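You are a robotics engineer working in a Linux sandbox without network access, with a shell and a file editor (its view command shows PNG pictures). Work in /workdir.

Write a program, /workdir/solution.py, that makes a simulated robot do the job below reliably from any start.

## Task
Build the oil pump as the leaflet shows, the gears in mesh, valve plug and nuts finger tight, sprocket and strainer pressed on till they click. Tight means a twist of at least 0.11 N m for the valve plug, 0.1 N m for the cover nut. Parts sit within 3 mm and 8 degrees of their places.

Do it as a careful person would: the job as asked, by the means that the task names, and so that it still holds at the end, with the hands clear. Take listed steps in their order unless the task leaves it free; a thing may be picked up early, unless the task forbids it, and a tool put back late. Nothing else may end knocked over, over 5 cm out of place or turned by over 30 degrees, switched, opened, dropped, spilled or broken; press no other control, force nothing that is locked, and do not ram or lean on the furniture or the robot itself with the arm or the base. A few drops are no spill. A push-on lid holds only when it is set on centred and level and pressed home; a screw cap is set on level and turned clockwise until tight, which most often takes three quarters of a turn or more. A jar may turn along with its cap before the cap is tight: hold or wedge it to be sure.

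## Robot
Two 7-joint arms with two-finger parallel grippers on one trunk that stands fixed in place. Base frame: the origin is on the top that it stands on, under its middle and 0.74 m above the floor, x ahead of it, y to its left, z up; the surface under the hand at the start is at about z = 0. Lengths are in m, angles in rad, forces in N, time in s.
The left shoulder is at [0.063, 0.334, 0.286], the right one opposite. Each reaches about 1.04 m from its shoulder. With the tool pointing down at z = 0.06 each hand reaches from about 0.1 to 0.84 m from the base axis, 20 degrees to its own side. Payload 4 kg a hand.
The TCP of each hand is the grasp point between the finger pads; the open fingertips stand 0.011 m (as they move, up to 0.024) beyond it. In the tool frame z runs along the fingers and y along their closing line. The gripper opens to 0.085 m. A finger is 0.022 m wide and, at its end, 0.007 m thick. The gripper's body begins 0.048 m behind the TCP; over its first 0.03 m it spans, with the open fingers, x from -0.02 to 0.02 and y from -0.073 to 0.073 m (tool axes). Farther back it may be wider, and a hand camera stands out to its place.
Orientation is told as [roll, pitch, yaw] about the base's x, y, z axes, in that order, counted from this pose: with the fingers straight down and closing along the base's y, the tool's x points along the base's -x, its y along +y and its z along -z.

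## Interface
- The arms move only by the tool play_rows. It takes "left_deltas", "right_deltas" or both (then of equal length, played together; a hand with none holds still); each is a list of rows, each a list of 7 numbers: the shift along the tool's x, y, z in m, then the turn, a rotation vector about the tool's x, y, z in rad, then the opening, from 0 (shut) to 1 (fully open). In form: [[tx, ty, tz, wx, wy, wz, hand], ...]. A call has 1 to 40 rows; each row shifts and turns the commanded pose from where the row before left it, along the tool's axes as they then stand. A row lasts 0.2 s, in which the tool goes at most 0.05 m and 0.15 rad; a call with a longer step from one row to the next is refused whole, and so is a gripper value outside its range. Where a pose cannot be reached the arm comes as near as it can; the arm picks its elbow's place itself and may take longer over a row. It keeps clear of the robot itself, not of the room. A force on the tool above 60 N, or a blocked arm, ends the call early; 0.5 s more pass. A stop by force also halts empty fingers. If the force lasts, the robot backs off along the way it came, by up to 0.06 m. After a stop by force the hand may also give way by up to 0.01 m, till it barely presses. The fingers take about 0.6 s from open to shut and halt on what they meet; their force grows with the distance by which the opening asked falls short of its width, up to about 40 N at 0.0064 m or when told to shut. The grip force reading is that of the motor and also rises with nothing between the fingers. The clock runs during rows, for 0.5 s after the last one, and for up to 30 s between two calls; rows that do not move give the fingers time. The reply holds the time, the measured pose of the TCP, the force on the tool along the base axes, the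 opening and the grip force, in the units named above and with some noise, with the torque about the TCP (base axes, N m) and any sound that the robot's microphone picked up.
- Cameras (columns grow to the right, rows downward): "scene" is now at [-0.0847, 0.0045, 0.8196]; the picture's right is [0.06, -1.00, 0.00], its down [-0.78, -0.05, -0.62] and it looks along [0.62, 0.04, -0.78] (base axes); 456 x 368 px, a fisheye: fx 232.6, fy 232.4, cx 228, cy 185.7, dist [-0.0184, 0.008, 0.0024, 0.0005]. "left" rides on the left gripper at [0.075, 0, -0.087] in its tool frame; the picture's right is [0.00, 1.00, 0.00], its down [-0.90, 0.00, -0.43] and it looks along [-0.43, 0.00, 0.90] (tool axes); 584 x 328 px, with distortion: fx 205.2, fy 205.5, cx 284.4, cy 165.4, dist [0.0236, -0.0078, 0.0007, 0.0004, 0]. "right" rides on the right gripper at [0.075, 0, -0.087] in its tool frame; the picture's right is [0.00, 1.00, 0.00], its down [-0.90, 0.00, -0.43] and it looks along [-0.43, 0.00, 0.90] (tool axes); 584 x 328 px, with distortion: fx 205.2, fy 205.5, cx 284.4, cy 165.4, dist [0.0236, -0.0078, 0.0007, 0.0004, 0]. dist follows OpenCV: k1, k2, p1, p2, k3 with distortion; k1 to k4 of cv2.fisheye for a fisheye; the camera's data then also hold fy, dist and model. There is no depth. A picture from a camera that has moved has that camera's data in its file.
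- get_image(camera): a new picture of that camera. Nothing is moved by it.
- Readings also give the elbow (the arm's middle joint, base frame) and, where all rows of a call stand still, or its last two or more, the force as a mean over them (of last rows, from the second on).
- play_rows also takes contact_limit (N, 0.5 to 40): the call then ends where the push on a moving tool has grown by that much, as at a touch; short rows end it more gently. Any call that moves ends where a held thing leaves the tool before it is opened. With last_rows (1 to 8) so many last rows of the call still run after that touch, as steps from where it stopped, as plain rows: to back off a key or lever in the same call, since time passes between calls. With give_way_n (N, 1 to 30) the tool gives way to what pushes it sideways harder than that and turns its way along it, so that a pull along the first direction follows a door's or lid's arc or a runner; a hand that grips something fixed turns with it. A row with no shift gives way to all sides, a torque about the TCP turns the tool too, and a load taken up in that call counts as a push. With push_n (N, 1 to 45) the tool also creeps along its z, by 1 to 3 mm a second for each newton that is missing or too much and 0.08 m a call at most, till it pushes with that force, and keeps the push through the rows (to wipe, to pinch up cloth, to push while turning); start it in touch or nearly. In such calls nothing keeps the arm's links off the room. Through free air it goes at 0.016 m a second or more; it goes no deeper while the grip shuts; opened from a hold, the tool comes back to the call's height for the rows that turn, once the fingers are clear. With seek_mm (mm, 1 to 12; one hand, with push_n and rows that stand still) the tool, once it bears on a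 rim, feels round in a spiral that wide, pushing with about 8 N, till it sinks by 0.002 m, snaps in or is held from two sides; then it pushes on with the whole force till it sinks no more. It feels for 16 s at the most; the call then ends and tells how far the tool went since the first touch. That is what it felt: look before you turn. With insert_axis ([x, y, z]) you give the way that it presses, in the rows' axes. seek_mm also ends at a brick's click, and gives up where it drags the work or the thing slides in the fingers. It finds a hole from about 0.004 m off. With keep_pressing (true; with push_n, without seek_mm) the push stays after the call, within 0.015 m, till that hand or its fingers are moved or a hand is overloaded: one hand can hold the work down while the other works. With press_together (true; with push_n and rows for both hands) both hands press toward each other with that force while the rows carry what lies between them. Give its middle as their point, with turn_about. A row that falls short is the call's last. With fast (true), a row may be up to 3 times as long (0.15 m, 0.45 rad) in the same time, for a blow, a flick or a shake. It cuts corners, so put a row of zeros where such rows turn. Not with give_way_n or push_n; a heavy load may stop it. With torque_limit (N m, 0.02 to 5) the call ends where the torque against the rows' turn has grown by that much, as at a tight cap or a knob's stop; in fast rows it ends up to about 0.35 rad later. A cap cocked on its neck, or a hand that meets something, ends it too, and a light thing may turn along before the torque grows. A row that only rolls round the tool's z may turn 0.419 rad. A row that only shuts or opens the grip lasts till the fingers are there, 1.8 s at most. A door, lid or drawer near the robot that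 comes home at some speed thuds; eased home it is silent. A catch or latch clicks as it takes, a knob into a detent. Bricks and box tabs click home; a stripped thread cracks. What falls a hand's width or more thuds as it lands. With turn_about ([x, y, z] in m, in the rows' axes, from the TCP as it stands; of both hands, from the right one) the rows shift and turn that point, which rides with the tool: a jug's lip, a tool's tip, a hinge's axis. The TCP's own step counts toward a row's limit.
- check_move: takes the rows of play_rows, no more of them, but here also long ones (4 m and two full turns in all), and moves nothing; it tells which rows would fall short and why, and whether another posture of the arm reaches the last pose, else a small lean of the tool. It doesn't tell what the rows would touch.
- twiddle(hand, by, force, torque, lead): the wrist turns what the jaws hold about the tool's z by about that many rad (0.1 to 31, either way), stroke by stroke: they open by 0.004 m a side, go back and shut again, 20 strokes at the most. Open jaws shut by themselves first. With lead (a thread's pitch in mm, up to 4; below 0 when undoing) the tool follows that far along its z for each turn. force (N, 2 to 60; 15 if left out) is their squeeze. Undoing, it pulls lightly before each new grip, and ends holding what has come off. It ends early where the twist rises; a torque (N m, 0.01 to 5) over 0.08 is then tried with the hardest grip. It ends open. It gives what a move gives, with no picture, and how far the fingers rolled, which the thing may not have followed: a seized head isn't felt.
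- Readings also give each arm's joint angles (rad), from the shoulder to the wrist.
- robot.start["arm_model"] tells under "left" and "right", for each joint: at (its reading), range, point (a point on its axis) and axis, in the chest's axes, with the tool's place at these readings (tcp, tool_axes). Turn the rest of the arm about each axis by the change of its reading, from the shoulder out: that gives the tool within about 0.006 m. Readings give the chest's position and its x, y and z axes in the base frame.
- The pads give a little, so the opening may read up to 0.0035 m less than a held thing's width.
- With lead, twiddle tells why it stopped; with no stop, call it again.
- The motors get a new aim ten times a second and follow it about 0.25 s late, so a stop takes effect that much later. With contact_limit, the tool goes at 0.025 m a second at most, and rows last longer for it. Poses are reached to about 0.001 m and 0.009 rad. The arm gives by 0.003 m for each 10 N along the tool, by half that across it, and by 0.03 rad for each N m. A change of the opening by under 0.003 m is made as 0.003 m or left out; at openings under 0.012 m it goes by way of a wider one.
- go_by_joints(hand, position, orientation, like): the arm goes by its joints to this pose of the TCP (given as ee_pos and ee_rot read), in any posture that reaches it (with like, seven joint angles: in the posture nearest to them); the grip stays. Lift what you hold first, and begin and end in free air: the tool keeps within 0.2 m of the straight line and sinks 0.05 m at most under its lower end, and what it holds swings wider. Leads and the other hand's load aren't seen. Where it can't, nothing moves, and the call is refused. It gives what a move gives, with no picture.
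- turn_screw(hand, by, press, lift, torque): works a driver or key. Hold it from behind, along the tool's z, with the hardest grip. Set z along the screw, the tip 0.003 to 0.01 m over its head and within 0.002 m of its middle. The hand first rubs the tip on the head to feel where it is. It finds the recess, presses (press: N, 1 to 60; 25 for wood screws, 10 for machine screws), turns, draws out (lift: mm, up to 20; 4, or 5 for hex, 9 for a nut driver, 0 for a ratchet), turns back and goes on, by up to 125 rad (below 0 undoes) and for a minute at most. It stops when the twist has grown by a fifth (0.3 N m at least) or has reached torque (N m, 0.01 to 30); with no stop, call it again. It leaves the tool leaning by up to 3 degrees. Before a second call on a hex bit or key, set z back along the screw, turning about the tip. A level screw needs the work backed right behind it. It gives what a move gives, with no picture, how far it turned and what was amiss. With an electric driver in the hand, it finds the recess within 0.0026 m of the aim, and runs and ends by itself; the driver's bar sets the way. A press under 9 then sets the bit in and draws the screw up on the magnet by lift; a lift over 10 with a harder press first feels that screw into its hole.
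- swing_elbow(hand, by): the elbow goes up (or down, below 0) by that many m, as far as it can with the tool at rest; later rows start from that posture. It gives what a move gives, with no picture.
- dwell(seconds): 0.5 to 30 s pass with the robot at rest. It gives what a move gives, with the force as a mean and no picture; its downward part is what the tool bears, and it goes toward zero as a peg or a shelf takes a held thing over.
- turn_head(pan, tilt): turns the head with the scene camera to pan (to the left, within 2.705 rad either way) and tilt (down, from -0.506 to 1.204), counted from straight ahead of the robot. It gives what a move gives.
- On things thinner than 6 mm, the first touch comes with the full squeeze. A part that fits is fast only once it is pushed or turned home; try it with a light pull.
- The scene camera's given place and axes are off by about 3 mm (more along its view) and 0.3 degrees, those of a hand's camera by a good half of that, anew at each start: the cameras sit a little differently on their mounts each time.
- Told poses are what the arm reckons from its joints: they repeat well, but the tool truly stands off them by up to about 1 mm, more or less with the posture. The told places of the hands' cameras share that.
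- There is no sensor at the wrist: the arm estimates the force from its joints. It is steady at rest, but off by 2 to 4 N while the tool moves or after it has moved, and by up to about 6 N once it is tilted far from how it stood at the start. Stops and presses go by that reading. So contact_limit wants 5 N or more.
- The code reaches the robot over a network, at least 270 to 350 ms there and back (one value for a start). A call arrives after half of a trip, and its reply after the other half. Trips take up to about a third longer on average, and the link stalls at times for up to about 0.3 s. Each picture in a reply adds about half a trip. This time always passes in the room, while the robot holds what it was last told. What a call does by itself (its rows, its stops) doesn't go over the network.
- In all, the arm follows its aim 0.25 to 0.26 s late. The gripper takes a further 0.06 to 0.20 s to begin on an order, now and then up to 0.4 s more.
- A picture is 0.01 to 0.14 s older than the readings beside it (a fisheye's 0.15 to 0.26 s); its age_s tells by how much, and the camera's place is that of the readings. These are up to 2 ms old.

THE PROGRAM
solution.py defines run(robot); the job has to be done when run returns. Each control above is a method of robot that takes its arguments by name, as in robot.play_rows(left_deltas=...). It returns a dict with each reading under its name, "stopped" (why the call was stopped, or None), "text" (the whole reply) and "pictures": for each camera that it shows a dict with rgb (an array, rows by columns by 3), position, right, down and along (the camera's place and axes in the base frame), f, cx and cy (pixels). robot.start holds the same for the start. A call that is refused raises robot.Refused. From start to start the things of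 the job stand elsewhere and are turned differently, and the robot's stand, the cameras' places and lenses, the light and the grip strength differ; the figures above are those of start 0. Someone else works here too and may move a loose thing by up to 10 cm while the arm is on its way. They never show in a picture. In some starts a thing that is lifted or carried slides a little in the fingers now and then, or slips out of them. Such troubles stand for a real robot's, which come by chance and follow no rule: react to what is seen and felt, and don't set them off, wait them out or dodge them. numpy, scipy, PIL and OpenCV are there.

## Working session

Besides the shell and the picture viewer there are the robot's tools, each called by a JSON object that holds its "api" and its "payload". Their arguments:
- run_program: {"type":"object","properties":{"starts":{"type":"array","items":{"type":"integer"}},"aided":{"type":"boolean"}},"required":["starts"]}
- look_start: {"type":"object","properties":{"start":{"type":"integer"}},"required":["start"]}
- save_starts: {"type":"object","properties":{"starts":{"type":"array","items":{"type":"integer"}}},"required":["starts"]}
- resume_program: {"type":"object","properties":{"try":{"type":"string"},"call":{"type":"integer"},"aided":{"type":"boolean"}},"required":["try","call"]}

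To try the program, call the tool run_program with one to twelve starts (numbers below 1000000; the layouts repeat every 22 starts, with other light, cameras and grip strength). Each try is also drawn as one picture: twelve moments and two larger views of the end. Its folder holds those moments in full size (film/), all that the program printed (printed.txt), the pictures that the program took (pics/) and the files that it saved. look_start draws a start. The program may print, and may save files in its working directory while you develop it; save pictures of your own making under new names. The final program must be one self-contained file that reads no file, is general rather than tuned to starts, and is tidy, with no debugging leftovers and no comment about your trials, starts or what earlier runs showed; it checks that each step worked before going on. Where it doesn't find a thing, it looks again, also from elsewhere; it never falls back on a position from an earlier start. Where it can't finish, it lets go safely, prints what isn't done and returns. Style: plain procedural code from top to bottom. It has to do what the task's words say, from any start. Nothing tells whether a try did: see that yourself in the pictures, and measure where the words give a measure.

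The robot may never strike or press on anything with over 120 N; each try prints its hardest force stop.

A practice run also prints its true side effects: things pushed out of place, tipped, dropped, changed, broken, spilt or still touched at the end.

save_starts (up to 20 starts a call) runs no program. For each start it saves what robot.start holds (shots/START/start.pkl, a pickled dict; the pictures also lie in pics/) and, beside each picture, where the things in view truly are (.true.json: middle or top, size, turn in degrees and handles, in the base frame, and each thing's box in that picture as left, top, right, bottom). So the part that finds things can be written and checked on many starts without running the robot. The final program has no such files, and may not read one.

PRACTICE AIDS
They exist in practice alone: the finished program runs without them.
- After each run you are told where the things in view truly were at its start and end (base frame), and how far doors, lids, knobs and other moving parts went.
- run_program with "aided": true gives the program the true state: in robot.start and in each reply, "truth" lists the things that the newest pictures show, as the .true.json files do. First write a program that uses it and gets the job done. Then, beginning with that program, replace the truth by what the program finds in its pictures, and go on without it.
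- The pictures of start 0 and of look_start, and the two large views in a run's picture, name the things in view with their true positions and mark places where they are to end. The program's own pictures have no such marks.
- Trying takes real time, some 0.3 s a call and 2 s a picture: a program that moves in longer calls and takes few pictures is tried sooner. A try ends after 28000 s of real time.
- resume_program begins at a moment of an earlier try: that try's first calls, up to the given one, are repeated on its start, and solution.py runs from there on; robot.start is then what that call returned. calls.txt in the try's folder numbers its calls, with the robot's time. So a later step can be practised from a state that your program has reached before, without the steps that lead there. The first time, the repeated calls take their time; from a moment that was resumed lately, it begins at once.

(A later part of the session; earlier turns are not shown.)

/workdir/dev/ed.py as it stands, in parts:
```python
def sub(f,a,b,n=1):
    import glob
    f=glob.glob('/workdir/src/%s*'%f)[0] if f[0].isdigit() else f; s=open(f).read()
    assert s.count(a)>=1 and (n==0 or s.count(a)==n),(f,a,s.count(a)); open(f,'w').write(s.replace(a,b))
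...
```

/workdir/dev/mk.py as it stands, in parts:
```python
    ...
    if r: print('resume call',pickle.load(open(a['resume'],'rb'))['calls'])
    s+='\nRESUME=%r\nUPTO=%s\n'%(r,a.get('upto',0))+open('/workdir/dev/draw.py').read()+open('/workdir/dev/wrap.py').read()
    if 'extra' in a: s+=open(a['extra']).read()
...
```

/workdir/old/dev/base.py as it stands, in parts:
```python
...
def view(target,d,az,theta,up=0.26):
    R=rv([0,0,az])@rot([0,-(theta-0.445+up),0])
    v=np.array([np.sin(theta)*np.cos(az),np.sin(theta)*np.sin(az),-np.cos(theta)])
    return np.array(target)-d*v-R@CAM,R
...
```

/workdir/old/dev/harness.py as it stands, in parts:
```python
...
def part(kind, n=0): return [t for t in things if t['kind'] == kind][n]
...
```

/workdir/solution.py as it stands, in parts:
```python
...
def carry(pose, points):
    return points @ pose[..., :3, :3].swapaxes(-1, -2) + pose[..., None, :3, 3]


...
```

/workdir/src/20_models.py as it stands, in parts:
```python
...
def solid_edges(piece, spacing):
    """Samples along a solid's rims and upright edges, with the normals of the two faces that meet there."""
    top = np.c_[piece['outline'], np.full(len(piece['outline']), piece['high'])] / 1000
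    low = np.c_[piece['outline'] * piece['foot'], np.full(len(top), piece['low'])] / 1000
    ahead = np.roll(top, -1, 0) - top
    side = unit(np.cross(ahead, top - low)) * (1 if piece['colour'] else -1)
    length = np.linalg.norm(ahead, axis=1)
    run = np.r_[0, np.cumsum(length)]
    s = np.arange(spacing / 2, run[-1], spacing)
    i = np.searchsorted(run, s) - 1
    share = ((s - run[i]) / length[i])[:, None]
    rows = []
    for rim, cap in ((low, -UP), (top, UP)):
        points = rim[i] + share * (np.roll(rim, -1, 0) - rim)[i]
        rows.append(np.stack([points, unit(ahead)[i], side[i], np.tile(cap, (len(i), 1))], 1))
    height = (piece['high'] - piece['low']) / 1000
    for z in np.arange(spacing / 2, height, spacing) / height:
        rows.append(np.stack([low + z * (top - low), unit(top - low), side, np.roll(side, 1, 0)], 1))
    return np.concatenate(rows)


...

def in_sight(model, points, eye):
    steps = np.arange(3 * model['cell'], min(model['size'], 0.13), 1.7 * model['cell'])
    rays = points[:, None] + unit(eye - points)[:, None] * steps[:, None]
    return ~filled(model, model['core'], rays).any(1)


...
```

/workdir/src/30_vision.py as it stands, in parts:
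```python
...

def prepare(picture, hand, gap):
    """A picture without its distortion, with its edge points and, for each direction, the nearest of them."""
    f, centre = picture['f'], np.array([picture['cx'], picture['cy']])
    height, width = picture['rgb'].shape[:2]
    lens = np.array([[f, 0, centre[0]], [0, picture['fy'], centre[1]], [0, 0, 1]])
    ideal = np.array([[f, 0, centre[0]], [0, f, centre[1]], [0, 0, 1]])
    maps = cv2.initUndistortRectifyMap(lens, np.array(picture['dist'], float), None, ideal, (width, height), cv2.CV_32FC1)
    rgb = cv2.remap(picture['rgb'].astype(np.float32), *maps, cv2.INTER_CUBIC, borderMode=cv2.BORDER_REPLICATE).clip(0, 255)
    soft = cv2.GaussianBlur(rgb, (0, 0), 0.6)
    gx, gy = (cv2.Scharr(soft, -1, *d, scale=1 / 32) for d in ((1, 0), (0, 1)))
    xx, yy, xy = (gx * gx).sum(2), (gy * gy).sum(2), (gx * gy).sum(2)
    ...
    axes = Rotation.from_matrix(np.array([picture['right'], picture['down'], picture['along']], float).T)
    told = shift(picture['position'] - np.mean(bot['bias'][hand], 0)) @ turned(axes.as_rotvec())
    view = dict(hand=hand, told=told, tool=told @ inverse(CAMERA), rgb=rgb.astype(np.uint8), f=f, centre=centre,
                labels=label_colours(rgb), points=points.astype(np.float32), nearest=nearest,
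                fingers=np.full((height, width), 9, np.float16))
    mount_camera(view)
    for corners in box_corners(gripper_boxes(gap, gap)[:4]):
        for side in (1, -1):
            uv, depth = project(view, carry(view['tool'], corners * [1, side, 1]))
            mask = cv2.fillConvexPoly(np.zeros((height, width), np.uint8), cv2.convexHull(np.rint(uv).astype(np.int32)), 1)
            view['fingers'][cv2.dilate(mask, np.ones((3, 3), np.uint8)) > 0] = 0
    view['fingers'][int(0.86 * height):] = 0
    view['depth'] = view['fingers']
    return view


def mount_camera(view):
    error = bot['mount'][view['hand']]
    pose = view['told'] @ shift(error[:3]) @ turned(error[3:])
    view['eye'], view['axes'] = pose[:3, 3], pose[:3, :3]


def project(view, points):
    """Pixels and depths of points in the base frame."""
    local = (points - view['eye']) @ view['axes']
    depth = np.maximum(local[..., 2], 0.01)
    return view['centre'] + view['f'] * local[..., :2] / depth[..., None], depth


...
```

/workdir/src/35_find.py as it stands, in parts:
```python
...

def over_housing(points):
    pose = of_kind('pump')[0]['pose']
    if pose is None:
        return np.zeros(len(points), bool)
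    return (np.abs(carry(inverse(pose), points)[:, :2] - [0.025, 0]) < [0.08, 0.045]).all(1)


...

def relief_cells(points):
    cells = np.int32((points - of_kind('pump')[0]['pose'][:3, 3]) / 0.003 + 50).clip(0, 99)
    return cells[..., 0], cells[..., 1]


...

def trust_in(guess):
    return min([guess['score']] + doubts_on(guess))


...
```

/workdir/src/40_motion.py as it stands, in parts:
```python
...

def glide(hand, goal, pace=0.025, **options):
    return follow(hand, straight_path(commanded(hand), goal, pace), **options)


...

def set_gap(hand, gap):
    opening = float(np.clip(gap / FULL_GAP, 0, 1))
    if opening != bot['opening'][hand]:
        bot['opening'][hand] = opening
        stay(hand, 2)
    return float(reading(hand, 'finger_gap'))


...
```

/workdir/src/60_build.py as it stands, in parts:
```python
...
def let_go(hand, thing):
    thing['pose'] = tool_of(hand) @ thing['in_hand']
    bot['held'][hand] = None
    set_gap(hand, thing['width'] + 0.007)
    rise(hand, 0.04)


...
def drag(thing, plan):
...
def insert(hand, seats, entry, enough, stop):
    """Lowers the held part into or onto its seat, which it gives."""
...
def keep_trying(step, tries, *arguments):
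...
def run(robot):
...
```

```bash
cd /workdir && cat src/60_build.py
```

```text
# ---------------------------------------------------------------- handling parts

def grasp(thing, plan, views):
    """Takes a thing by the planned grip and lifts it, after a last look to see that it still lies there."""
    hand, model, thing['pose'] = plan['hand'], model_of(thing['kind']), plan['pose']
    set_gap(hand, plan['gap'])
    travel(hand, thing['pose'] @ plan['grip'] @ shift(-0.045 * UP), thing['pose'] @ plan['grip'])
    view = picture(hand)
    hide_behind(views + [view], others_than(thing))
    moved, score = fit_poses(model, [view], thing['pose'][None], (3, 2, 1.5, 1), 400, FLAT)
    gone = score[0] < 0.4 * min(thing['score'], 0.5) or np.linalg.norm(spot(moved[0], model['middle']) - middle_of(thing)) > 0.003
    if gone and thing['doubts'] < 2 and views_on([view], middle_of(thing), 1):
        thing['doubts'] += 1
        raise Setback(f"the {thing['kind']} is no longer where it was seen")
    axes = np.c_[np.zeros((3, 3)), thing['pose'][:3, :3].T]
    free = [*np.eye(6)[:3], *axes[:2]] if abs(thing['pose'][2, 2]) < 0.9995 else [*np.eye(6)[:2]]
    free += [] if plan['round'] else [axes[2]]
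    thing['pose'] = fit_poses(model, views + [view], thing['pose'][None], (1.5, 1.5, 1, 1), 400, free)[0][0]
    tool = thing['pose'] @ plan['grip']
    tool[2, 3] += max(0.001 - room_to_bench(tool, gripper_boxes(plan['width'], plan['gap']))[0], 0)
    glide(hand, tool @ shift(-0.03 * UP))
    glide(hand, tool, contact_limit=7)
    if np.linalg.norm((tool - tool_of(hand))[:3, 3]) > 0.0025:
        bot['failures'][hand].append(tool)
        raise Setback(f"the fingers met something beside the {thing['kind']}")
    if thing['kind'] == 'gasket' and lowest(hand, tool) < 0.005:
        rise(hand, -0.0005 - lowest(hand, tool), pace=0.001, contact_limit=5)
    width = set_gap(hand, plan['width'] - 0.002 if thing['kind'] == 'gasket' else 0)
    if abs(width - plan['width'] - 0.0005) > 0.0025 + 0.015 * plan['width'] or width < bot['opening'][hand] * FULL_GAP + 0.001:
        set_gap(hand, plan['gap'])
        bot['failures'][hand].append(tool)
        raise Setback(f"the fingers didn't close on the {thing['kind']} as planned")
    miss = inverse(tool_of(hand)) @ thing['pose'] @ plan['grip']
    in_hand = shift(miss[:3, 3] * [1, 0, 1]) @ about_y(turn_of(miss)[1]) @ inverse(plan['grip'])
    thing.update(in_hand=in_hand, width=width, doubts=0)
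    note_grip(thing, picture(hand))
    bot['held'][hand] = thing
    rise(hand, 0.04, pace=0.012)


def note_grip(thing, view):
    """Notes how a part shows in the fingers before it is lifted. One picture tells nothing along its line of sight."""
    model, tool = model_of(thing['kind']), view['tool']
    pose = tool @ thing['in_hand']
    across, still = tool[:3, 1], np.zeros(3)
    athwart = unit(np.cross(across, spot(pose, model['middle']) - view['eye']))
    free = [np.r_[across, still], np.r_[athwart, still]] + [np.r_[still, pose[:3, 2]]] * (model['fold'] in (1, 2, 9))
    hide_behind([view], others_than(thing))
    poses, scores = fit_poses(model, [view], pose[None], (2, 1.5, 1, 1, 0.7), 300, free)
    change, share = inverse(pose) @ poses[0], np.interp(scores[0], (0.2, 0.5), (0, 0.6))
    thing['in_hand'] = thing['in_hand'] @ shift(share * change[:3, 3]) @ turned(share * turn_of(change))
    thing['shown'] = inverse(tool) @ poses[0]


def slide_in(thing, views):
    """How a held part has sunk or swung between the pads, in the tool's frame, or None if the views show no such move."""
    model, tool = model_of(thing['kind']), views[0]['tool']
    pose = tool @ thing['shown']
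    across, pads = tool[:3, 1], spot(tool, (fingertip(thing['width']) - 0.005) * UP)
    fall = unit(across * across[2] - UP)
    grids = np.meshgrid([-0.001, 0, 0.001, 0.0025, 0.0045, 0.007, 0.01], [0, 0.1, -0.1, 0.2, -0.2, 0.35, -0.35])
    sinks, swings = (grid.reshape(-1, 1) for grid in grids)
    guesses = shift(pads + sinks * fall) @ turned(swings * across) @ shift(-pads) @ pose
    free = [np.r_[fall, 0, 0, 0], np.r_[np.cross(across, spot(pose, model['middle']) - pads), across]]
    hide_behind(views, [])
    poses, scores = fit_poses(model, views, guesses, (2, 1.5, 1, 1, 0.7), 300, free)
    moves = inverse(tool) @ poses @ inverse(thing['shown'])
    shifted = np.linalg.norm(carry(poses - pose, model['bulk']), axis=2).mean(1)
    swung = np.linalg.norm(turn_of(moves), axis=1)
    scores *= 1 - 15 * shifted - 0.4 * swung
    unmoved = fit_poses(model, views, pose[None], (0.7,), 300, [np.r_[across, 0, 0, 0]])[1][0]
    unmoved = scores[(shifted < 0.002) & (swung * model['size'] < 0.006)].max(initial=unmoved)
    return moves[scores.argmax()] if scores.max() > max(1.18 * unmoved, unmoved + 0.04) else None


def has_slid(thing, view):
    """Whether a held part has slid in the fingers, as seen against two backgrounds; brings its place in the hand up to date."""
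    if slide_in(thing, [view]) is None:
        return False
    rise(view['hand'], 0.03)
    move = slide_in(thing, [view, dict(picture(view['hand']), eye=view['eye'], axes=view['axes'])])
    if move is not None:
        thing.update(in_hand=move @ thing['in_hand'], shown=move @ thing['shown'])
    return move is not None


def let_go(hand, thing):
    thing['pose'] = tool_of(hand) @ thing['in_hand']
    bot['held'][hand] = None
    set_gap(hand, thing['width'] + 0.007)
    rise(hand, 0.04)


def set_down(hand):
    """Leaves what a hand holds on a free place on the mat, upright if it can."""
    thing = bot['held'][hand]
    rise(hand, max(0.1 - lowest(hand, tool_of(hand)), 0))
    has_slid(thing, picture(hand))
    places = free_spots(thing)
    poses = (plan_set_down(hand, thing, thing['in_hand'], thing['width'], places, on_side)[0] for on_side in (False, True))
    tool = next((pose @ inverse(thing['in_hand']) for pose in poses if pose is not None), None)
    if tool is None:
        height = tool_of(hand)[2, 3] - lowest(hand, tool_of(hand)) + 0.002
        tools = (shift(places + height * UP)[:, None] @ about_z(every(20)) @ turned(turn_of(tool_of(hand)))).reshape(-1, 4, 4)
        tool = tools[price(hand, tools, 0.01).argmin()]
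    travel(hand, shift(0.012 * UP) @ tool, tool)
    glide(hand, shift(-0.0005 * UP) @ tool, contact_limit=5)
    let_go(hand, thing)
    thing['pose'] = rested(thing['kind'], thing['pose'], others_than(thing))


def nearest_loose(kind, place):
    return min(loose(kind), key=lambda thing: np.linalg.norm(middle_of(thing) - place))


def close_look(thing, hand):
    """Finds a part anew from close by; gives it and the pictures."""
    place = middle_of(thing)
    views = inspect(place, hand, target=thing)
    found = nearest_loose(thing['kind'], place) if loose(thing['kind']) else None
    if found is None or np.linalg.norm(middle_of(found) - place) > 0.04:
        raise Setback(f"the {thing['kind']} isn't where it was")
    return found, views


def drag(thing, plan):
    hand, tool = plan['hand'], plan['tool']
    set_gap(hand, plan['gap'])
    travel(hand, tool @ shift(-0.045 * UP), tool)
    glide(hand, shift(0.003 * UP) @ tool, contact_limit=7)
    rise(hand, -0.006, pace=0.002, contact_limit=5)
    glide(hand, shift(plan['way']) @ commanded(hand), pace=0.003, **pushing(hand, 6))
    glide(hand, commanded(hand) @ shift(-0.04 * UP))
    thing['pose'] = shift(plan['way']) @ thing['pose']


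def move_aside(thing, views=None, depth=0):
    """Moves a part to a free place. Where no grip reaches it, moves a part that is in the way, or drags it into the open."""
    if views is None:
        thing, views = close_look(thing, None)
    other = load_on(thing) if depth < 3 else None
    plan = None if other else plan_shift(thing)
    if plan:
        grasp(thing, plan, views)
        return set_down(plan['hand'])
    other = other or next((near for near in neighbours_of(thing) if plan_shift(thing, near)), None)
    plan = None if other and depth < 3 else plan_drag(thing)
    if plan:
        return drag(thing, plan)
    other = other or next(iter(neighbours_of(thing)), None)
    if other is None or depth > 3:
        raise Setback(f"no grip on the {thing['kind']} was found")
    return move_aside(other, depth=depth + 1)


def fetch(kind, goals):
    """Gets a part of this kind into a hand, in a grip that can bring it to one of the goals; gives the hand."""
    for _ in range(10):
        if not loose(kind):
            hunt(kind)
        plans = [(thing, plan_direct(thing, goals)) for thing in loose(kind)]
        thing, plan = min(plans, key=lambda option: option[1]['cost'] if option[1] else 99)
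        thing, views = close_look(thing, plan and plan['hand'])
        if is_doubtful(thing):
            continue
        plan = None if load_on(thing) else plan_direct(thing, goals)
        if plan:
            grasp(thing, plan, views)
            return plan['hand']
        move_aside(thing, views)
    raise Stuck(f"the {kind} can't be brought into a grip that reaches the pump")


# ---------------------------------------------------------------- fitting parts

# The leaflet's steps (mm): the part, its foot's place in the pump's frame, and these heights over that place:
# where it first meets the pump, where it is known to have gone in, and where the hand stops.
STEPS = [
    ('spindle', (AXLE, 0, 16.5), 12, 7, 1.5),
    ('idler gear', (AXLE, 0, 28.5), 33, 18, 11.5),
    ('drive gear', (-AXLE, 0, 17), 24, 7, 0.5),
    ('piston', (VALVE, 0, 15), 52, 48, 43),
    ('spring', (VALVE, 0, 33.5), 33.5, 29, 23.5),
    ('plug', (VALVE, 0, 58.5), 8.5, 6.8, 1),
    ('gasket', (0, 0, 52.5), 18, 10, 4),
    ('cover', (0, 0, 54), 36.5, 4.5, 0),
    *[('nut', (*STUDS[k], 63.3), 7.2, 8.5, 2) for k in (0, 3, 1, 2)],
    ('sprocket', (-AXLE, 0, 74.5), 16, 9, 1),
    ('strainer', (INLET, 0, 28.5), 12.5, 7, 0),
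]
CLICKING = ('sprocket', 'strainer')
WIGGLES = {'drive gear': 0.35, 'gasket': 0.03, 'cover': 0.03}


def seats_for(kind, place):
    """A part's possible poses in the pump's frame; the drive gear's teeth have to fall between the idler's."""
    spins = {'cover': every(360), 'gasket': every(180), 'drive gear': every(40)}.get(kind, every(15))
    if kind == 'drive gear':
        idler = inverse(of_kind('pump')[0]['pose']) @ of_kind('idler gear')[0]['pose']
        spins = spins - np.arctan2(idler[1, 0], idler[0, 0])
    return shift(np.array(place) / 1000) @ about_z(spins)


def aim(hand, seats, entry, stop):
    """Holds the part just over the pump and gives its seat as one picture of both shows it."""
    thing, pump = bot['held'][hand], of_kind('pump')[0]
    tools = pump['pose'] @ seats @ inverse(thing['in_hand'])
    ends = shift(stop * UP) @ tools
    around = points_of(others_than(thing), ends[0, :3, 3], 0.2, 0.025)
    costs = price(hand, ends, release_room(ends, thing['width'], around).clip(0.0006))
    if costs.min() == np.inf:
        raise Setback(f"the {thing['kind']} can't be brought to its place as it is held")
    travel(hand, shift((entry + 0.012) * UP) @ tools[costs.argmin()], ends[costs.argmin()])
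    view = picture(hand)
    if has_slid(thing, view) and thing['kind'] in LEADS:
        raise Setback(f"the {thing['kind']} has slid in the fingers")
    thing['pose'] = view['tool'] @ thing['in_hand']
    hide_behind([view], others_than(pump))
    poses, _ = fit_poses(model_of('pump'), [view], pump['pose'][None], (2, 1.5, 1, 1, 0.7, 0.7), 1200, FLAT)
    return poses[0] @ seats[costs.argmin()]


def height_over(hand, thing, seat):
    return (inverse(seat) @ tool_of(hand) @ thing['in_hand'])[2, 3]


def pushing(hand, force):
    """Options for rows that keep pushing straight down."""
    down = -tool_of(hand)[2, :3]
    return dict(push_n=force) if down[2] > 0.998 else dict(push_n=force, insert_axis=down.tolist())


def feel_in(hand, thing, seat):
    """Helps a part that bears on a rim or on teeth: turns it to and fro, then feels around for the hole."""
    start, turn = height_over(hand, thing, seat), WIGGLES.get(thing['kind'], 0)
    pivot = seat @ shift([-AXLE / 1000 if thing['kind'] == 'cover' else 0, 0, 0])
    for angle in (turn, -turn, -turn, turn) if turn else ():
        glide(hand, pivot @ about_z(angle) @ inverse(pivot) @ commanded(hand), pace=turn / 40, **pushing(hand, 5))
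        if height_over(hand, thing, seat) < start - 0.002:
            return
    stay(hand, 3, seek_mm=4, **pushing(hand, 8))


def insert(hand, seats, entry, enough, stop):
    """Lowers the held part into or onto its seat, which it gives."""
    thing = bot['held'][hand]
    for _ in range(3):
        seat = aim(hand, seats, entry, stop)
        tool = seat @ inverse(thing['in_hand'])
        glide(hand, shift((entry + 0.007) * UP) @ tool)
        glide(hand, shift(stop * UP) @ tool, contact_limit=7)
        for _ in range(2):
            height = height_over(hand, thing, seat)
            if height > enough:
                feel_in(hand, thing, seat)
                if height_over(hand, thing, seat) > height - 0.0015:
                    break
                rise(hand, min(stop - height_over(hand, thing, seat), 0), contact_limit=7)
        if height_over(hand, thing, seat) < enough:
            return seat
        rise(hand, entry + 0.012 - height_over(hand, thing, seat))
    raise Setback(f"the {thing['kind']} doesn't go in")


def screw_tight(hand, thing, seat):
    """Turns a nut or the plug down until two twists in a row end at the torque; tells whether they did."""
    lead, height, stops = LEADS[thing['kind']], height_over(hand, thing, seat), 0
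    bot['held'][hand] = None
    for _ in range(7):
        bot['asked'][hand] = None
        reply = ask('twiddle', hand=hand, by=3 if stops else 31, force=15, torque=0.2, lead=lead)
        bot['opening'][hand] = min(float(reading(hand, 'finger_gap')) / FULL_GAP, 1)
        stops = stops + 1 if 'torque asked' in (reply['stopped'] or '') else 0
        if stops == 2 or reading(hand, 'finger_gap') < thing['width']:
            break
        height = max(height - lead / 1000 * reply['fingers rolled'] / (2 * np.pi), 0)
        if abs(height_over(hand, thing, seat) - height) > 0.0015:
            rise(hand, height - height_over(hand, thing, seat), contact_limit=6)
    let_go(hand, thing)
    return stops == 2


def hold_by_flats(thing):
    """Sets a hand's open fingers around a nut or the plug that sits on its thread; gives the hand."""
    style = grip_styles(thing['kind'], (0,))[0]
    tools = thing['pose'] @ style['grips']
    room = release_room(tools, style['width'], points_of(others_than(thing), middle_of(thing), 0.2, 0.025)).clip(0.0006)
    hand = min(HANDS, key=lambda name: price(name, tools, room).min() + 0.5 * bot['parked'][name])
    k = price(hand, tools, room).argmin()
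    set_gap(hand, style['width'] + 0.01)
    travel(hand, shift(0.015 * UP) @ tools[k])
    glide(hand, tools[k], contact_limit=6)
    thing.update(in_hand=inverse(style['grips'][k]), shown=inverse(style['grips'][k]), width=style['width'])
    return hand


def screw_off(hand, thing):
    """Undoes a nut or the plug that has jammed on its way down, and keeps it in the fingers if it comes off."""
    bot['asked'][hand], thing['fast'] = None, False
    for _ in range(5):
        ask('twiddle', hand=hand, by=-31, force=40, lead=-LEADS[thing['kind']])
        if reading(hand, 'finger_gap') < thing['width'] + 0.003:
            bot['opening'][hand], bot['held'][hand] = 0.0, thing
            rise(hand, 0.015, contact_limit=10)
            raise Setback(f"the {thing['kind']} had jammed on its thread")
    bot['opening'][hand] = float(reading(hand, 'finger_gap')) / FULL_GAP
    let_go(hand, thing)


def heard_click():
    return any(sound in bot['reply']['text'].partition('heard')[2] for sound in ('snap', 'click'))


def press_home(hand, thing):
    """Pushes the held part down, harder and harder, until it clicks."""
    clicked = heard_click()
    for force in (15, 30, 45, 45):
        if not clicked:
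            stay(hand, 8, **pushing(hand, force))
            clicked = heard_click()
    rise(hand, max(float(reading(hand, 'wrist_force')[2]), 0) * 0.00025)
    let_go(hand, thing)
    return clicked


def press_on(point, force):
    """Presses down on a point with the shut fingertips; tells whether something clicked."""
    tools = shift(point + fingertip(0) * UP) @ about_z(every(30)) @ DOWNWARD
    room = room_at(shift(0.004 * UP) @ tools, 0, 0, points_of(others_than(), point, 0.2, point[2] + 0.002)).clip(0.0006)
    hand = min(HANDS, key=lambda name: price(name, tools, room).min() + 0.5 * bot['parked'][name])
    set_gap(hand, 0)
    travel(hand, shift(0.015 * UP) @ tools[price(hand, tools, room).argmin()])
    rise(hand, -0.03, contact_limit=6)
    stay(hand, 8, push_n=min(force, 45))
    clicked = heard_click()
    for _ in range(5):
        if not clicked and reading(hand, 'wrist_force')[2] < force - 4:
            rise(hand, -0.0045 if bot['reply']['stopped'] else -0.001)
            clicked = heard_click()
    rise(hand, 0.05)
    return clicked


def shows_in_valve(thing, hand):
    """Whether the piston or the spring sits in the valve, looking straight down its bore. Brass is warmer in colour
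    than the valve's rim; the spring hides the piston's shoulder and leaves its nub in sight."""
    valve = of_kind('pump')[0]['pose'] @ shift([VALVE / 1000, 0, 0])
    for view in look(spot(valve, 0.067 * UP), hand, 0.055, [CAMERA[:2, 3] * -1], [0]):
        warmth = []
        for inner, outer, height in ((0, 2, 39), (4.7, 6, 50), (9.5, 12, 67)):
            ring = np.concatenate([np.c_[circle(2 * radius), np.full(48, height)] for radius in np.linspace(inner, outer, 3)])
            row, column, _ = pixel_of(view, project(view, carry(valve, ring / 1000))[0])
            warmth.append(np.log(view['rgb'][row, column] + 12.0) @ [1, 0, -1])
        nub, shoulder, rim = (values - np.median(warmth[2]) for values in warmth)
        shows = shoulder.mean() > 0.3 if thing['kind'] == 'piston' else shoulder.mean() < 0.2 and nub.mean() > -0.1
        return shows and (np.abs(rim) > 0.25).mean() < 0.12
    return False


def height_in_pump(thing, seat, hand):
    """Looks at a part that has been let go and tells how far over its seat it stands; None if it isn't seen there."""
    model = model_of(thing['kind'])
    thing['pose'] = seat
    if thing['kind'] in ('piston', 'spring'):
        return 0 if shows_in_valve(thing, hand) else None
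    views = look(spot(seat, model['height'] * UP), hand, distance=0.075)
    hide_behind(views, others_than(thing))
    spins = np.arange(0, 2 * np.pi / model['fold'], 0.15) if 2 < model['fold'] < 48 else np.zeros(1)
    lifts = shift(np.outer([0, 0.003, 0.006, 0.01, 0.015, 0.021, 0.028], UP))
    guesses = (lifts[:, None] @ seat @ about_z(spins)).reshape(-1, 4, 4)
    poses, scores = fit_poses(model, views, guesses, (2, 1.5, 1, 1), 300, np.eye(6)[[0, 1, 2, 5]])
    offsets = (poses - seat)[:, :3, 3]
    scores *= (np.linalg.norm(offsets[:, :2], axis=1) < 0.003) * (offsets[:, 2] > -0.004)
    thing.update(pose=poses[scores.argmax()], score=scores.max())
    seen = scores.max() * min(1, 0.3 + colour_share(thing['kind'], thing['pose'], views)) > 0.17
    return offsets[scores.argmax(), 2] if seen else None


def sits_on(thing, seat, reach):
    """Whether a part stands upright on a seat, or at most so far over it."""
    if thing['pose'] is None:
        return False
    offset = inverse(seat) @ thing['pose']
    return np.linalg.norm(offset[:2, 3]) < 0.003 and -0.004 < offset[2, 3] < reach and tilt_of(offset) < 0.15


def see_home(thing, seat, hand, reach):
    """Checks that a part which has been let go is home and fast, and presses or turns it further if it isn't."""
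    kind = thing['kind']
    for tries_left in (3, 2, 1, 0):
        height = height_in_pump(thing, seat, hand)
        if height is None:
            thing.update(pose=None, last=seat[:3, 3] * [1, 1, 0])
            inspect(seat[:3, 3])
            if not sits_on(thing, seat, reach):
                raise Setback(f"the {kind} didn't stay in its place")
            height = thing['pose'][2, 3] - seat[2, 3]
        if height < 0.0025 and (thing['fast'] or kind not in (*LEADS, *CLICKING)):
            thing['fixed'] = True
            return
        if kind in LEADS and thing['fast'] and tries_left < 2:
            screw_off(hold_by_flats(thing), thing)
        elif kind in LEADS and tries_left:
            thing['fast'] = screw_tight(hold_by_flats(thing), thing, seat)
        elif tries_left:
            thing['fast'] |= press_on(spot(thing['pose'], model_of(kind)['height'] * UP), 56 if kind in CLICKING else 8)
    raise Setback(f"the {kind} isn't home")


def fit_part(kind, place, entry, enough, stop):
    """One try at one of the leaflet's steps. A part that an earlier try has left on its seat is only brought home."""
    seats = seats_for(kind, place)
    goals = of_kind('pump')[0]['pose'] @ seats
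    if not loose(kind):
        hunt(kind)
    for thing in loose(kind):
        seat = min(goals, key=lambda goal: np.abs(goal - thing['pose']).max())
        if sits_on(thing, seat, enough):
            return see_home(thing, seat, None, enough)
    hand = fetch(kind, shift(stop * UP) @ goals)
    thing = bot['held'][hand]
    thing['fast'] = False
    seat = insert(hand, seats, entry, enough, stop)
    if kind in LEADS:
        stay(hand, 5, push_n=6)
        thing['fast'] = screw_tight(hand, thing, seat)
    elif kind in CLICKING:
        thing['fast'] = press_home(hand, thing)
    else:
        let_go(hand, thing)
    return see_home(thing, seat, hand, enough)


def free_hands():
    """After a setback: puts down what is held and lifts the hands off the bench."""
    for hand in HANDS:
        if bot['held'][hand]:
            set_down(hand)
        elif lowest(hand, tool_of(hand)) < 0.08:
            glide(hand, commanded(hand) @ shift(-0.03 * UP))


def keep_trying(step, tries, *arguments):
    for _ in range(tries):
        try:
            free_hands()
            return step(*arguments)
        except (Setback, bot['robot'].Refused) as setback:
            print(f'Trying again: {setback}.')
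    raise Stuck('it went wrong too often')


def withdraw():
    for hand in sorted(HANDS, key=bot['parked'].get):
        park(hand)


# ---------------------------------------------------------------- the job

def run(robot):
    bot.update(robot=robot, reply=robot.start, mat=np.float32([85, 112, 84]), mount={hand: np.zeros(6) for hand in HANDS},
               held=dict.fromkeys(HANDS), asked=dict.fromkeys(HANDS), parked=dict.fromkeys(HANDS, False), doubted=[],
               failures={hand: [] for hand in HANDS}, bias={hand: [] for hand in HANDS},
               opening={hand: min(1.0, robot.start[f'{hand}_finger_gap'] / FULL_GAP) for hand in HANDS})
    bot['arrived'] = {hand: tool_of(hand) for hand in HANDS}
    things[:] = [dict(kind='column', pose=shift(foot), fixed=True) for foot in ([0, 0, 0], [0.06, 0.332, 0], [0.06, -0.332, 0])]
    for kind in ['pump', 'leaflet', 'gear block', 'valve block', 'rest', 'rest'] + [step[0] for step in STEPS]:
        things.append(dict(kind=kind, pose=None, fixed=kind in ('pump', 'leaflet'), fast=False, doubts=0))
    done = 0
    try:
        find_bench(robot.start['pictures']['scene'])
        keep_trying(survey, 2)
        for kind, place, *heights in STEPS:
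            keep_trying(fit_part, 14, kind, place, *np.array(heights) / 1000)
            print(f'The {kind} is in place.')
            done += 1
    except Stuck as reason:
        print(f"Stopped: {reason}. Not done: {', '.join(step[0] for step in STEPS[done:])}.")
    try:
        keep_trying(withdraw, 3)
    except Stuck as reason:
        print(f"The arms couldn't be put away: {reason}.")
```

```bash
cd /workdir && cat dev/ed.py && cat > /tmp/tidy2.py <<'EOF'
import sys
sys.path.insert(0,'/workdir/dev')
from ed import sub
f='src/20_models.py'
sub(f,"""    run = np.r_[0, np.cumsum(length)]
    s = np.arange(spacing / 2, run[-1], spacing)
    i = np.searchsorted(run, s) - 1
    share = ((s - run[i]) / length[i])[:, None]
""","""    milestones = np.r_[0, np.cumsum(length)]
    stations = np.arange(spacing / 2, milestones[-1], spacing)
    i = np.searchsorted(milestones, stations) - 1
    share = ((stations - milestones[i]) / length[i])[:, None]
""",1)
sub(f,"""def in_sight(model, points, eye):
""","""def in_sight(model, points, eye):
    \"\"\"Which of a model's points the model itself doesn't hide from eye.\"\"\"
""",1)
f='src/30_vision.py'
sub(f,"def prepare(picture, hand, gap):","def prepare(taken, hand, gap):",1)
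s=open(f).read()
s=s.replace("picture['","taken['")
open(f,'w').write(s)
sub(f,"""            uv, depth = project(view, carry(view['tool'], corners * [1, side, 1]))
""","""            uv = project(view, carry(view['tool'], corners * [1, side, 1]))[0]
""",1)
sub(f,"""def mount_camera(view):
""","""def mount_camera(view):
    \"\"\"Corrects a view's told camera pose by how that camera has been found to sit on its mount.\"\"\"
""",1)
f='src/35_find.py'
sub(f,"""def over_housing(points):
""","""def over_housing(points):
    \"\"\"Which points lie over the pump's gear housing or its valve.\"\"\"
""",1)
sub(f,"""def relief_cells(points):
""","""def relief_cells(points):
    \"\"\"The cells of these points in a height map around the pump.\"\"\"
""",1)
sub(f,"""def trust_in(guess):
""","""def trust_in(guess):
    \"\"\"A guess's score, or the worst that a closer look has given it.\"\"\"
""",1)
f='src/40_motion.py'
sub(f,"""def glide(hand, goal, pace=0.025, **options):
""","""def glide(hand, goal, pace=0.025, **options):
    \"\"\"Takes the tool straight to goal, by so much a row; tells whether it was stopped.\"\"\"
""",1)
sub(f,"""def set_gap(hand, gap):
""","""def set_gap(hand, gap):
    \"\"\"Opens or shuts the fingers toward a gap, and gives the gap that they reach.\"\"\"
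""",1)
f='src/60_build.py'
sub(f,"""def let_go(hand, thing):
""","""def let_go(hand, thing):
    \"\"\"Opens the fingers a little and lifts them off a part.\"\"\"
""",1)
sub(f,"""def drag(thing, plan):
""","""def drag(thing, plan):
    \"\"\"Sets a fingertip on a part's top and draws it into the open.\"\"\"
""",1)
sub(f,"""def keep_trying(step, tries, *arguments):
""","""def keep_trying(step, tries, *arguments):
    \"\"\"Does a step, beginning it anew with free hands after each setback.\"\"\"
""",1)
sub(f,"""def run(robot):
""","""def run(robot):
    \"\"\"Surveys the bench, fits the parts in the leaflet's order and puts the arms away.\"\"\"
""",1)
EOF
python3 /tmp/tidy2.py && grep -n "prepare\|picture\b" dev/mk.py | head -20; python3 dev/mk.py && python3 -c "import ast;ast.parse(open('solution.py').read())" && wc -l solution.py && cat dev/mk.py
```

```text
def sub(f,a,b,n=1):
    import glob
    f=glob.glob('/workdir/src/%s*'%f)[0] if f[0].isdigit() else f; s=open(f).read()
    assert s.count(a)>=1 and (n==0 or s.count(a)==n),(f,a,s.count(a)); open(f,'w').write(s.replace(a,b))
def cut(f,a,b,new):
    import glob
    f=glob.glob('/workdir/src/%s*'%f)[0] if f[0].isdigit() else f; s=open(f).read()
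    i=s.index(a); j=s.index(b,i+1) if b else len(s); open(f,'w').write(s[:i]+new+s[j:])
2175 solution.py
# python3 dev/mk.py [final] [resume=runs/x/state_3.pkl] [upto=N] [extra=file]
import sys,glob,base64,zlib,pickle
a=dict((x.split('=')+[''])[:2] for x in sys.argv[1:])
s=''.join(open(f).read() for f in sorted(glob.glob('/workdir/src/*.py')))
if 'final' not in a:
    r=base64.b64encode(zlib.compress(open(a['resume'],'rb').read())).decode() if 'resume' in a else ''
    if r: print('resume call',pickle.load(open(a['resume'],'rb'))['calls'])
    s+='\nRESUME=%r\nUPTO=%s\n'%(r,a.get('upto',0))+open('/workdir/dev/draw.py').read()+open('/workdir/dev/wrap.py').read()
    if 'extra' in a: s+=open(a['extra']).read()
open('/workdir/solution.py','w').write(s); compile(s,'solution.py','exec')
```

{"api": "run_program", "payload": {"starts": [125,126,127,128,129,130,131,110], "aided": true}}

```text
start 125: the program ran to its end; ended at 2202 s after 746 calls; force stops 0; side effects: none; picture: runs/030_start125/film.png
truly, at the start (base frame, m): idler spindle middle [0.302, -0.025, 0.023], turned -56.0 degrees; idler gear middle [0.176, 0.06, 0.022], turned -7.0 degrees; drive gear middle [0.344, 0.255, 0.037], turned 51.0 degrees; relief piston middle [0.267, -0.105, 0.012], turned 161.0 degrees; red gasket middle [0.291, 0.132, 0.017], turned -92.0 degrees; pump cover middle [0.351, -0.111, 0.011], turned -86.0 degrees; valve plug middle [-0.001, -0.395, 0.011], turned 11.0 degrees; cover nut middle [0.255, -0.467, 0.005], turned 93.0 degrees; drive sprocket middle [0.301, -0.254, 0.018], turned 128.0 degrees; pickup strainer middle [0.001, 0.142, 0.016], turned 150.0 degrees; leaflet middle [0.518, -0.076, 0.133], turned -88.0 degrees; cover rest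 middle [0.336, -0.242, 0.008], turned -64.0 degrees; gasket rest middle [0.291, 0.132, 0.008], turned -92.0 degrees
truly, at the end (base frame, m): red gasket middle [0.187, -0.062, 0.053], turned -90.0 degrees; pump cover middle [0.187, -0.062, 0.064], turned -90.0 degrees; valve plug middle [0.187, -0.144, 0.069], turned 45.0 degrees; cover nut middle [0.158, -0.1, 0.068], turned 110.0 degrees; cover nut middle [0.158, -0.024, 0.068], turned 112.0 degrees; cover nut middle [0.216, -0.1, 0.068], turned 146.0 degrees; cover nut middle [0.216, -0.024, 0.068], turned 51.0 degrees; drive sprocket middle [0.187, -0.047, 0.084], turned 103.0 degrees; pickup strainer middle [0.187, 0.03, 0.057], turned -120.0 degrees
clock 2201 cpu 196 calls 746 placed 14 setbacks 0

start 126: the program ran to its end; ended at 2066 s after 704 calls; force stops 0; side effects: none; picture: runs/030_start126/film.png
truly, at the start (base frame, m): idler gear middle [0.301, 0.244, 0.012], turned 0.0 degrees; drive gear middle [0.171, 0.004, 0.037], turned 28.0 degrees; relief piston middle [0.425, -0.192, 0.012], turned -33.0 degrees; red gasket middle [0.423, 0.071, 0.017], turned -106.0 degrees; pump cover middle [0.496, -0.438, 0.011], turned -123.0 degrees; cover nut middle [0.253, -0.268, 0.016], turned 90.0 degrees; cover nut middle [0.206, -0.377, 0.007], turned -89.0 degrees; cover nut middle [0.293, -0.279, 0.015], turned 159.0 degrees; drive sprocket middle [0.436, -0.244, 0.01], turned 94.0 degrees; pickup strainer middle [0.431, -0.098, 0.016], turned 154.0 degrees; leaflet middle [0.606, -0.127, 0.133], turned -87.0 degrees; gasket rest middle [0.423, 0.071, 0.008], turned -106.0 degrees; valve block middle [0.252, -0.475, 0.012], turned -95.0 degrees; cover rest middle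 [0.424, -0.36, 0.008], turned -78.0 degrees; gear block middle [0.257, 0.103, 0.008], turned -90.0 degrees
truly, at the end (base frame, m): pump cover middle [0.287, -0.162, 0.064], turned -90.0 degrees; cover nut middle [0.258, -0.2, 0.068], turned -130.0 degrees; cover nut middle [0.316, -0.124, 0.068], turned 126.0 degrees; cover nut middle [0.258, -0.124, 0.068], turned 67.0 degrees; drive sprocket middle [0.287, -0.146, 0.084], turned 58.0 degrees; pickup strainer middle [0.287, -0.07, 0.057], turned 4.0 degrees
clock 2066 cpu 148 calls 704 placed 14 setbacks 2

start 127: the program ran to its end; ended at 1949 s after 627 calls; force stops 0; side effects: none; picture: runs/030_start127/film.png
truly, at the start (base frame, m): idler gear middle [0.206, -0.134, 0.012], turned 179.0 degrees; drive gear middle [0.143, -0.021, 0.037], turned -118.0 degrees; red gasket middle [0.377, 0.059, 0.017], turned -111.0 degrees; pump cover middle [0.448, -0.095, 0.011], turned -47.0 degrees; cover nut middle [0.298, -0.354, 0.017], turned 11.0 degrees; cover nut middle [0.493, -0.452, 0.005], turned 7.0 degrees; cover nut middle [0.405, -0.446, 0.005], turned -75.0 degrees; cover nut middle [0.407, -0.269, 0.005], turned -96.0 degrees; drive sprocket middle [0.314, -0.579, 0.01], turned -121.0 degrees; pickup strainer middle [0.148, 0.231, 0.016], turned 152.0 degrees; leaflet middle [0.628, -0.179, 0.133], turned -92.0 degrees; gasket rest middle [0.377, 0.059, 0.008], turned -111.0 degrees; valve block middle [0.27, -0.424, 0.012], turned -90.0 degrees; cover rest middle [0.379, -0.377, 0.008], turned -90.0 degrees; gear block middle [0.257, 0.103, 0.008], turned -90.0 degrees
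truly, at the end (base frame, m): pump cover middle [0.287, -0.163, 0.064], turned -90.0 degrees; cover nut middle [0.258, -0.2, 0.068], turned -129.0 degrees; cover nut middle [0.316, -0.124, 0.068], turned 141.0 degrees; cover nut middle [0.258, -0.124, 0.068], turned 50.0 degrees; drive sprocket middle [0.287, -0.147, 0.084], turned -60.0 degrees; pickup strainer middle [0.287, -0.07, 0.057], turned -38.0 degrees
clock 1949 cpu 151 calls 627 placed 14 setbacks 2

start 128: the program ran to its end; ended at 1967 s after 600 calls; force stops 0; side effects: none; picture: runs/030_start128/film.png
truly, at the start (base frame, m): idler spindle middle [0.197, 0.028, 0.023], turned -49.0 degrees; idler gear middle [0.4, -0.143, 0.012], turned 50.0 degrees; drive gear middle [0.434, -0.048, 0.037], turned 87.0 degrees; relief piston middle [0.399, -0.462, 0.012], turned -63.0 degrees; relief spring middle [0.287, -0.55, 0.012], turned -116.0 degrees; red gasket middle [0.423, 0.039, 0.017], turned -89.0 degrees; pump cover middle [0.408, -0.269, 0.027], turned 52.0 degrees; valve plug middle [0.384, -0.55, 0.011], turned 121.0 degrees; cover nut middle [0.193, -0.476, 0.005], turned -48.0 degrees; cover nut middle [0.288, -0.519, 0.017], turned -14.0 degrees; cover nut middle [0.343, -0.407, 0.005], turned 64.0 degrees; drive sprocket middle [0.195, -0.537, 0.01], turned -96.0 degrees; pickup strainer middle [0.4, 0.134, 0.016], turned -175.0 degrees; gasket rest middle [0.423, 0.039, 0.008], turned -89.0 degrees; valve block middle [0.262, -0.427, 0.012], turned -90.0 degrees; leaflet middle [0.617, -0.21, 0.133], turned -93.0 degrees
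truly, at the end (base frame, m): pump cover middle [0.287, -0.162, 0.064], turned -90.0 degrees; cover nut middle [0.258, -0.2, 0.068], turned -143.0 degrees; cover nut middle [0.258, -0.124, 0.068], turned -8.0 degrees; cover nut middle [0.316, -0.124, 0.068], turned -174.0 degrees; drive sprocket middle [0.287, -0.146, 0.084], turned -60.0 degrees; pickup strainer middle [0.287, -0.07, 0.057], turned -30.0 degrees
clock 1967 cpu 130 calls 600 placed 14 setbacks 0

start 129: the program ran to its end; ended at 1904 s after 954 calls; force stops 0; side effects: none; picture: runs/030_start129/film.png
truly, at the start (base frame, m): idler gear middle [0.451, -0.035, 0.012], turned 134.0 degrees; drive gear middle [0.34, 0.162, 0.037], turned -138.0 degrees; relief piston middle [0.385, -0.07, 0.012], turned 121.0 degrees; relief spring middle [0.439, -0.096, 0.012], turned 22.0 degrees; red gasket middle [0.358, 0.023, 0.017], turned -97.0 degrees; pump cover middle [0.451, -0.451, 0.021], turned -1.0 degrees; valve plug middle [0.423, -0.28, 0.011], turned 137.0 degrees; cover nut middle [0.296, -0.538, 0.005], turned -21.0 degrees; cover nut middle [0.398, -0.226, 0.005], turned 158.0 degrees; pickup strainer middle [0.131, 0.006, 0.016], turned -55.0 degrees; leaflet middle [0.617, -0.151, 0.133], turned -94.0 degrees; gasket rest middle [0.358, 0.023, 0.008], turned -97.0 degrees; cover rest middle [0.442, -0.398, 0.008], turned -84.0 degrees; valve block middle [0.202, -0.449, 0.012], turned -94.0 degrees; gear block middle [0.257, 0.103, 0.008], turned -90.0 degrees
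truly, at the end (base frame, m): drive gear middle [0.287, -0.146, 0.054], turned -164.0 degrees; relief piston middle [0.512, -0.178, 0.007], turned 176.0 degrees; red gasket middle [0.358, 0.023, 0.017], turned -97.0 degrees; pump cover middle [0.451, -0.451, 0.021], turned -1.0 degrees; valve plug middle [0.423, -0.28, 0.011], turned 137.0 degrees; pickup strainer middle [0.131, 0.006, 0.016], turned -55.0 degrees
clock 1904 cpu 268 calls 954 placed 3 setbacks 10 Stopped: the piston can't be found. Not done: piston, spring, plug, gasket, cover, nut, nut, nut, nut, sprocket, strainer.

start 130: the program ran to its end; ended at 1952 s after 606 calls; force stops 0; side effects: none; picture: runs/030_start130/film.png
truly, at the start (base frame, m): idler gear middle [0.474, 0.048, 0.03], turned -146.0 degrees; drive gear middle [0.208, -0.195, 0.037], turned 105.0 degrees; relief piston middle [0.365, -0.319, 0.012], turned -28.0 degrees; relief spring middle [0.287, -0.294, 0.012], turned 140.0 degrees; red gasket middle [0.44, 0.033, 0.017], turned -126.0 degrees; pump cover middle [0.464, -0.155, 0.011], turned 74.0 degrees; valve plug middle [0.288, -0.486, 0.011], turned 52.0 degrees; cover nut middle [0.188, -0.404, 0.017], turned -41.0 degrees; cover nut middle [0.408, -0.28, 0.005], turned -176.0 degrees; cover nut middle [0.382, -0.193, 0.005], turned 175.0 degrees; drive sprocket middle [0.413, -0.459, 0.015], turned 126.0 degrees; pickup strainer middle [0.144, -0.116, 0.017], turned 14.0 degrees; leaflet middle [0.631, -0.162, 0.133], turned -90.0 degrees; cover rest middle [0.426, -0.407, 0.008], turned -101.0 degrees; gasket rest middle [0.44, 0.033, 0.008], turned -126.0 degrees; valve block middle [0.187, -0.458, 0.012], turned -77.0 degrees
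truly, at the end (base frame, m): pump cover middle [0.287, -0.162, 0.064], turned -90.0 degrees; cover nut middle [0.316, -0.124, 0.068], turned 126.0 degrees; cover nut middle [0.258, -0.2, 0.068], turned 172.0 degrees; cover nut middle [0.258, -0.124, 0.068], turned 23.0 degrees; drive sprocket middle [0.287, -0.146, 0.084], turned -102.0 degrees; pickup strainer middle [0.287, -0.07, 0.057], turned 158.0 degrees
clock 1952 cpu 131 calls 606 placed 14 setbacks 1

start 131: the program ran to its end; ended at 1920 s after 635 calls; force stops 0; side effects: none; picture: runs/030_start131/film.png
truly, at the start (base frame, m): idler spindle middle [0.423, -0.043, 0.023], turned -66.0 degrees; idler gear middle [0.233, 0.014, 0.028], turned 15.0 degrees; drive gear middle [0.353, 0.221, 0.037], turned 27.0 degrees; relief piston middle [0.422, -0.096, 0.012], turned 165.0 degrees; red gasket middle [0.356, 0.108, 0.017], turned -86.0 degrees; pump cover middle [0.436, -0.353, 0.024], turned -158.0 degrees; valve plug middle [0.449, -0.245, 0.011], turned 138.0 degrees; cover nut middle [0.388, -0.485, 0.005], turned -10.0 degrees; cover nut middle [0.314, -0.271, 0.015], turned 127.0 degrees; pickup strainer middle [0.091, 0.125, 0.016], turned -151.0 degrees; leaflet middle [0.621, -0.143, 0.133], turned -88.0 degrees; cover rest middle [0.377, -0.378, 0.008], turned -102.0 degrees; valve block middle [0.262, -0.427, 0.012], turned -90.0 degrees; gasket rest middle [0.356, 0.108, 0.008], turned -86.0 degrees; gear block middle [0.259, 0.11, 0.008], turned -90.0 degrees
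truly, at the end (base frame, m): drive gear middle [0.287, -0.147, 0.054], turned -49.0 degrees; red gasket middle [0.287, -0.163, 0.053], turned -90.0 degrees; pump cover middle [0.287, -0.162, 0.064], turned -90.0 degrees; valve plug middle [0.287, -0.244, 0.069], turned 106.0 degrees; cover nut middle [0.316, -0.2, 0.068], turned 128.0 degrees; cover nut middle [0.258, -0.2, 0.068], turned -141.0 degrees; cover nut middle [0.258, -0.124, 0.068], turned -69.0 degrees; cover nut middle [0.316, -0.124, 0.068], turned -52.0 degrees; drive sprocket middle [0.287, -0.147, 0.084], turned -67.0 degrees; pickup strainer middle [0.287, -0.07, 0.057], turned -57.0 degrees
clock 1919 cpu 134 calls 635 placed 14 setbacks 0

start 110: the program ran to its end; ended at 1984 s after 628 calls; force stops 0; side effects: none; picture: runs/030_start110/film.png
truly, at the start (base frame, m): idler spindle middle [0.46, -0.141, 0.023], turned -27.0 degrees; idler gear middle [0.213, -0.214, 0.018], turned -143.0 degrees; drive gear middle [0.33, 0.155, 0.037], turned -58.0 degrees; relief spring middle [0.308, -0.083, 0.022], turned -104.0 degrees; red gasket middle [0.372, 0.053, 0.017], turned -90.0 degrees; pump cover middle [0.4, -0.314, 0.026], turned -160.0 degrees; valve plug middle [0.34, -0.464, 0.011], turned -31.0 degrees; cover nut middle [0.442, -0.213, 0.005], turned 97.0 degrees; cover nut middle [0.311, -0.28, 0.015], turned -165.0 degrees; drive sprocket middle [0.23, -0.313, 0.019], turned -107.0 degrees; pickup strainer middle [0.373, 0.248, 0.016], turned -12.0 degrees; leaflet middle [0.616, -0.167, 0.133], turned -90.0 degrees; gasket rest middle [0.372, 0.053, 0.008], turned -90.0 degrees; cover rest middle [0.379, -0.361, 0.008], turned -57.0 degrees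; valve block middle [0.257, -0.423, 0.012], turned -85.0 degrees; gear block middle [0.257, 0.103, 0.008], turned -90.0 degrees
truly, at the end (base frame, m): red gasket middle [0.287, -0.162, 0.053], turned -90.0 degrees; pump cover middle [0.287, -0.162, 0.064], turned -90.0 degrees; valve plug middle [0.287, -0.244, 0.069], turned 14.0 degrees; cover nut middle [0.258, -0.124, 0.068], turned -67.0 degrees; cover nut middle [0.258, -0.2, 0.068], turned -142.0 degrees; cover nut middle [0.316, -0.124, 0.068], turned 81.0 degrees; cover nut middle [0.316, -0.2, 0.068], turned -6.0 degrees; drive sprocket middle [0.287, -0.146, 0.084], turned -157.0 degrees; pickup strainer middle [0.287, -0.07, 0.057], turned -1.0 degrees
clock 1984 cpu 157 calls 628 placed 14 setbacks 1
```

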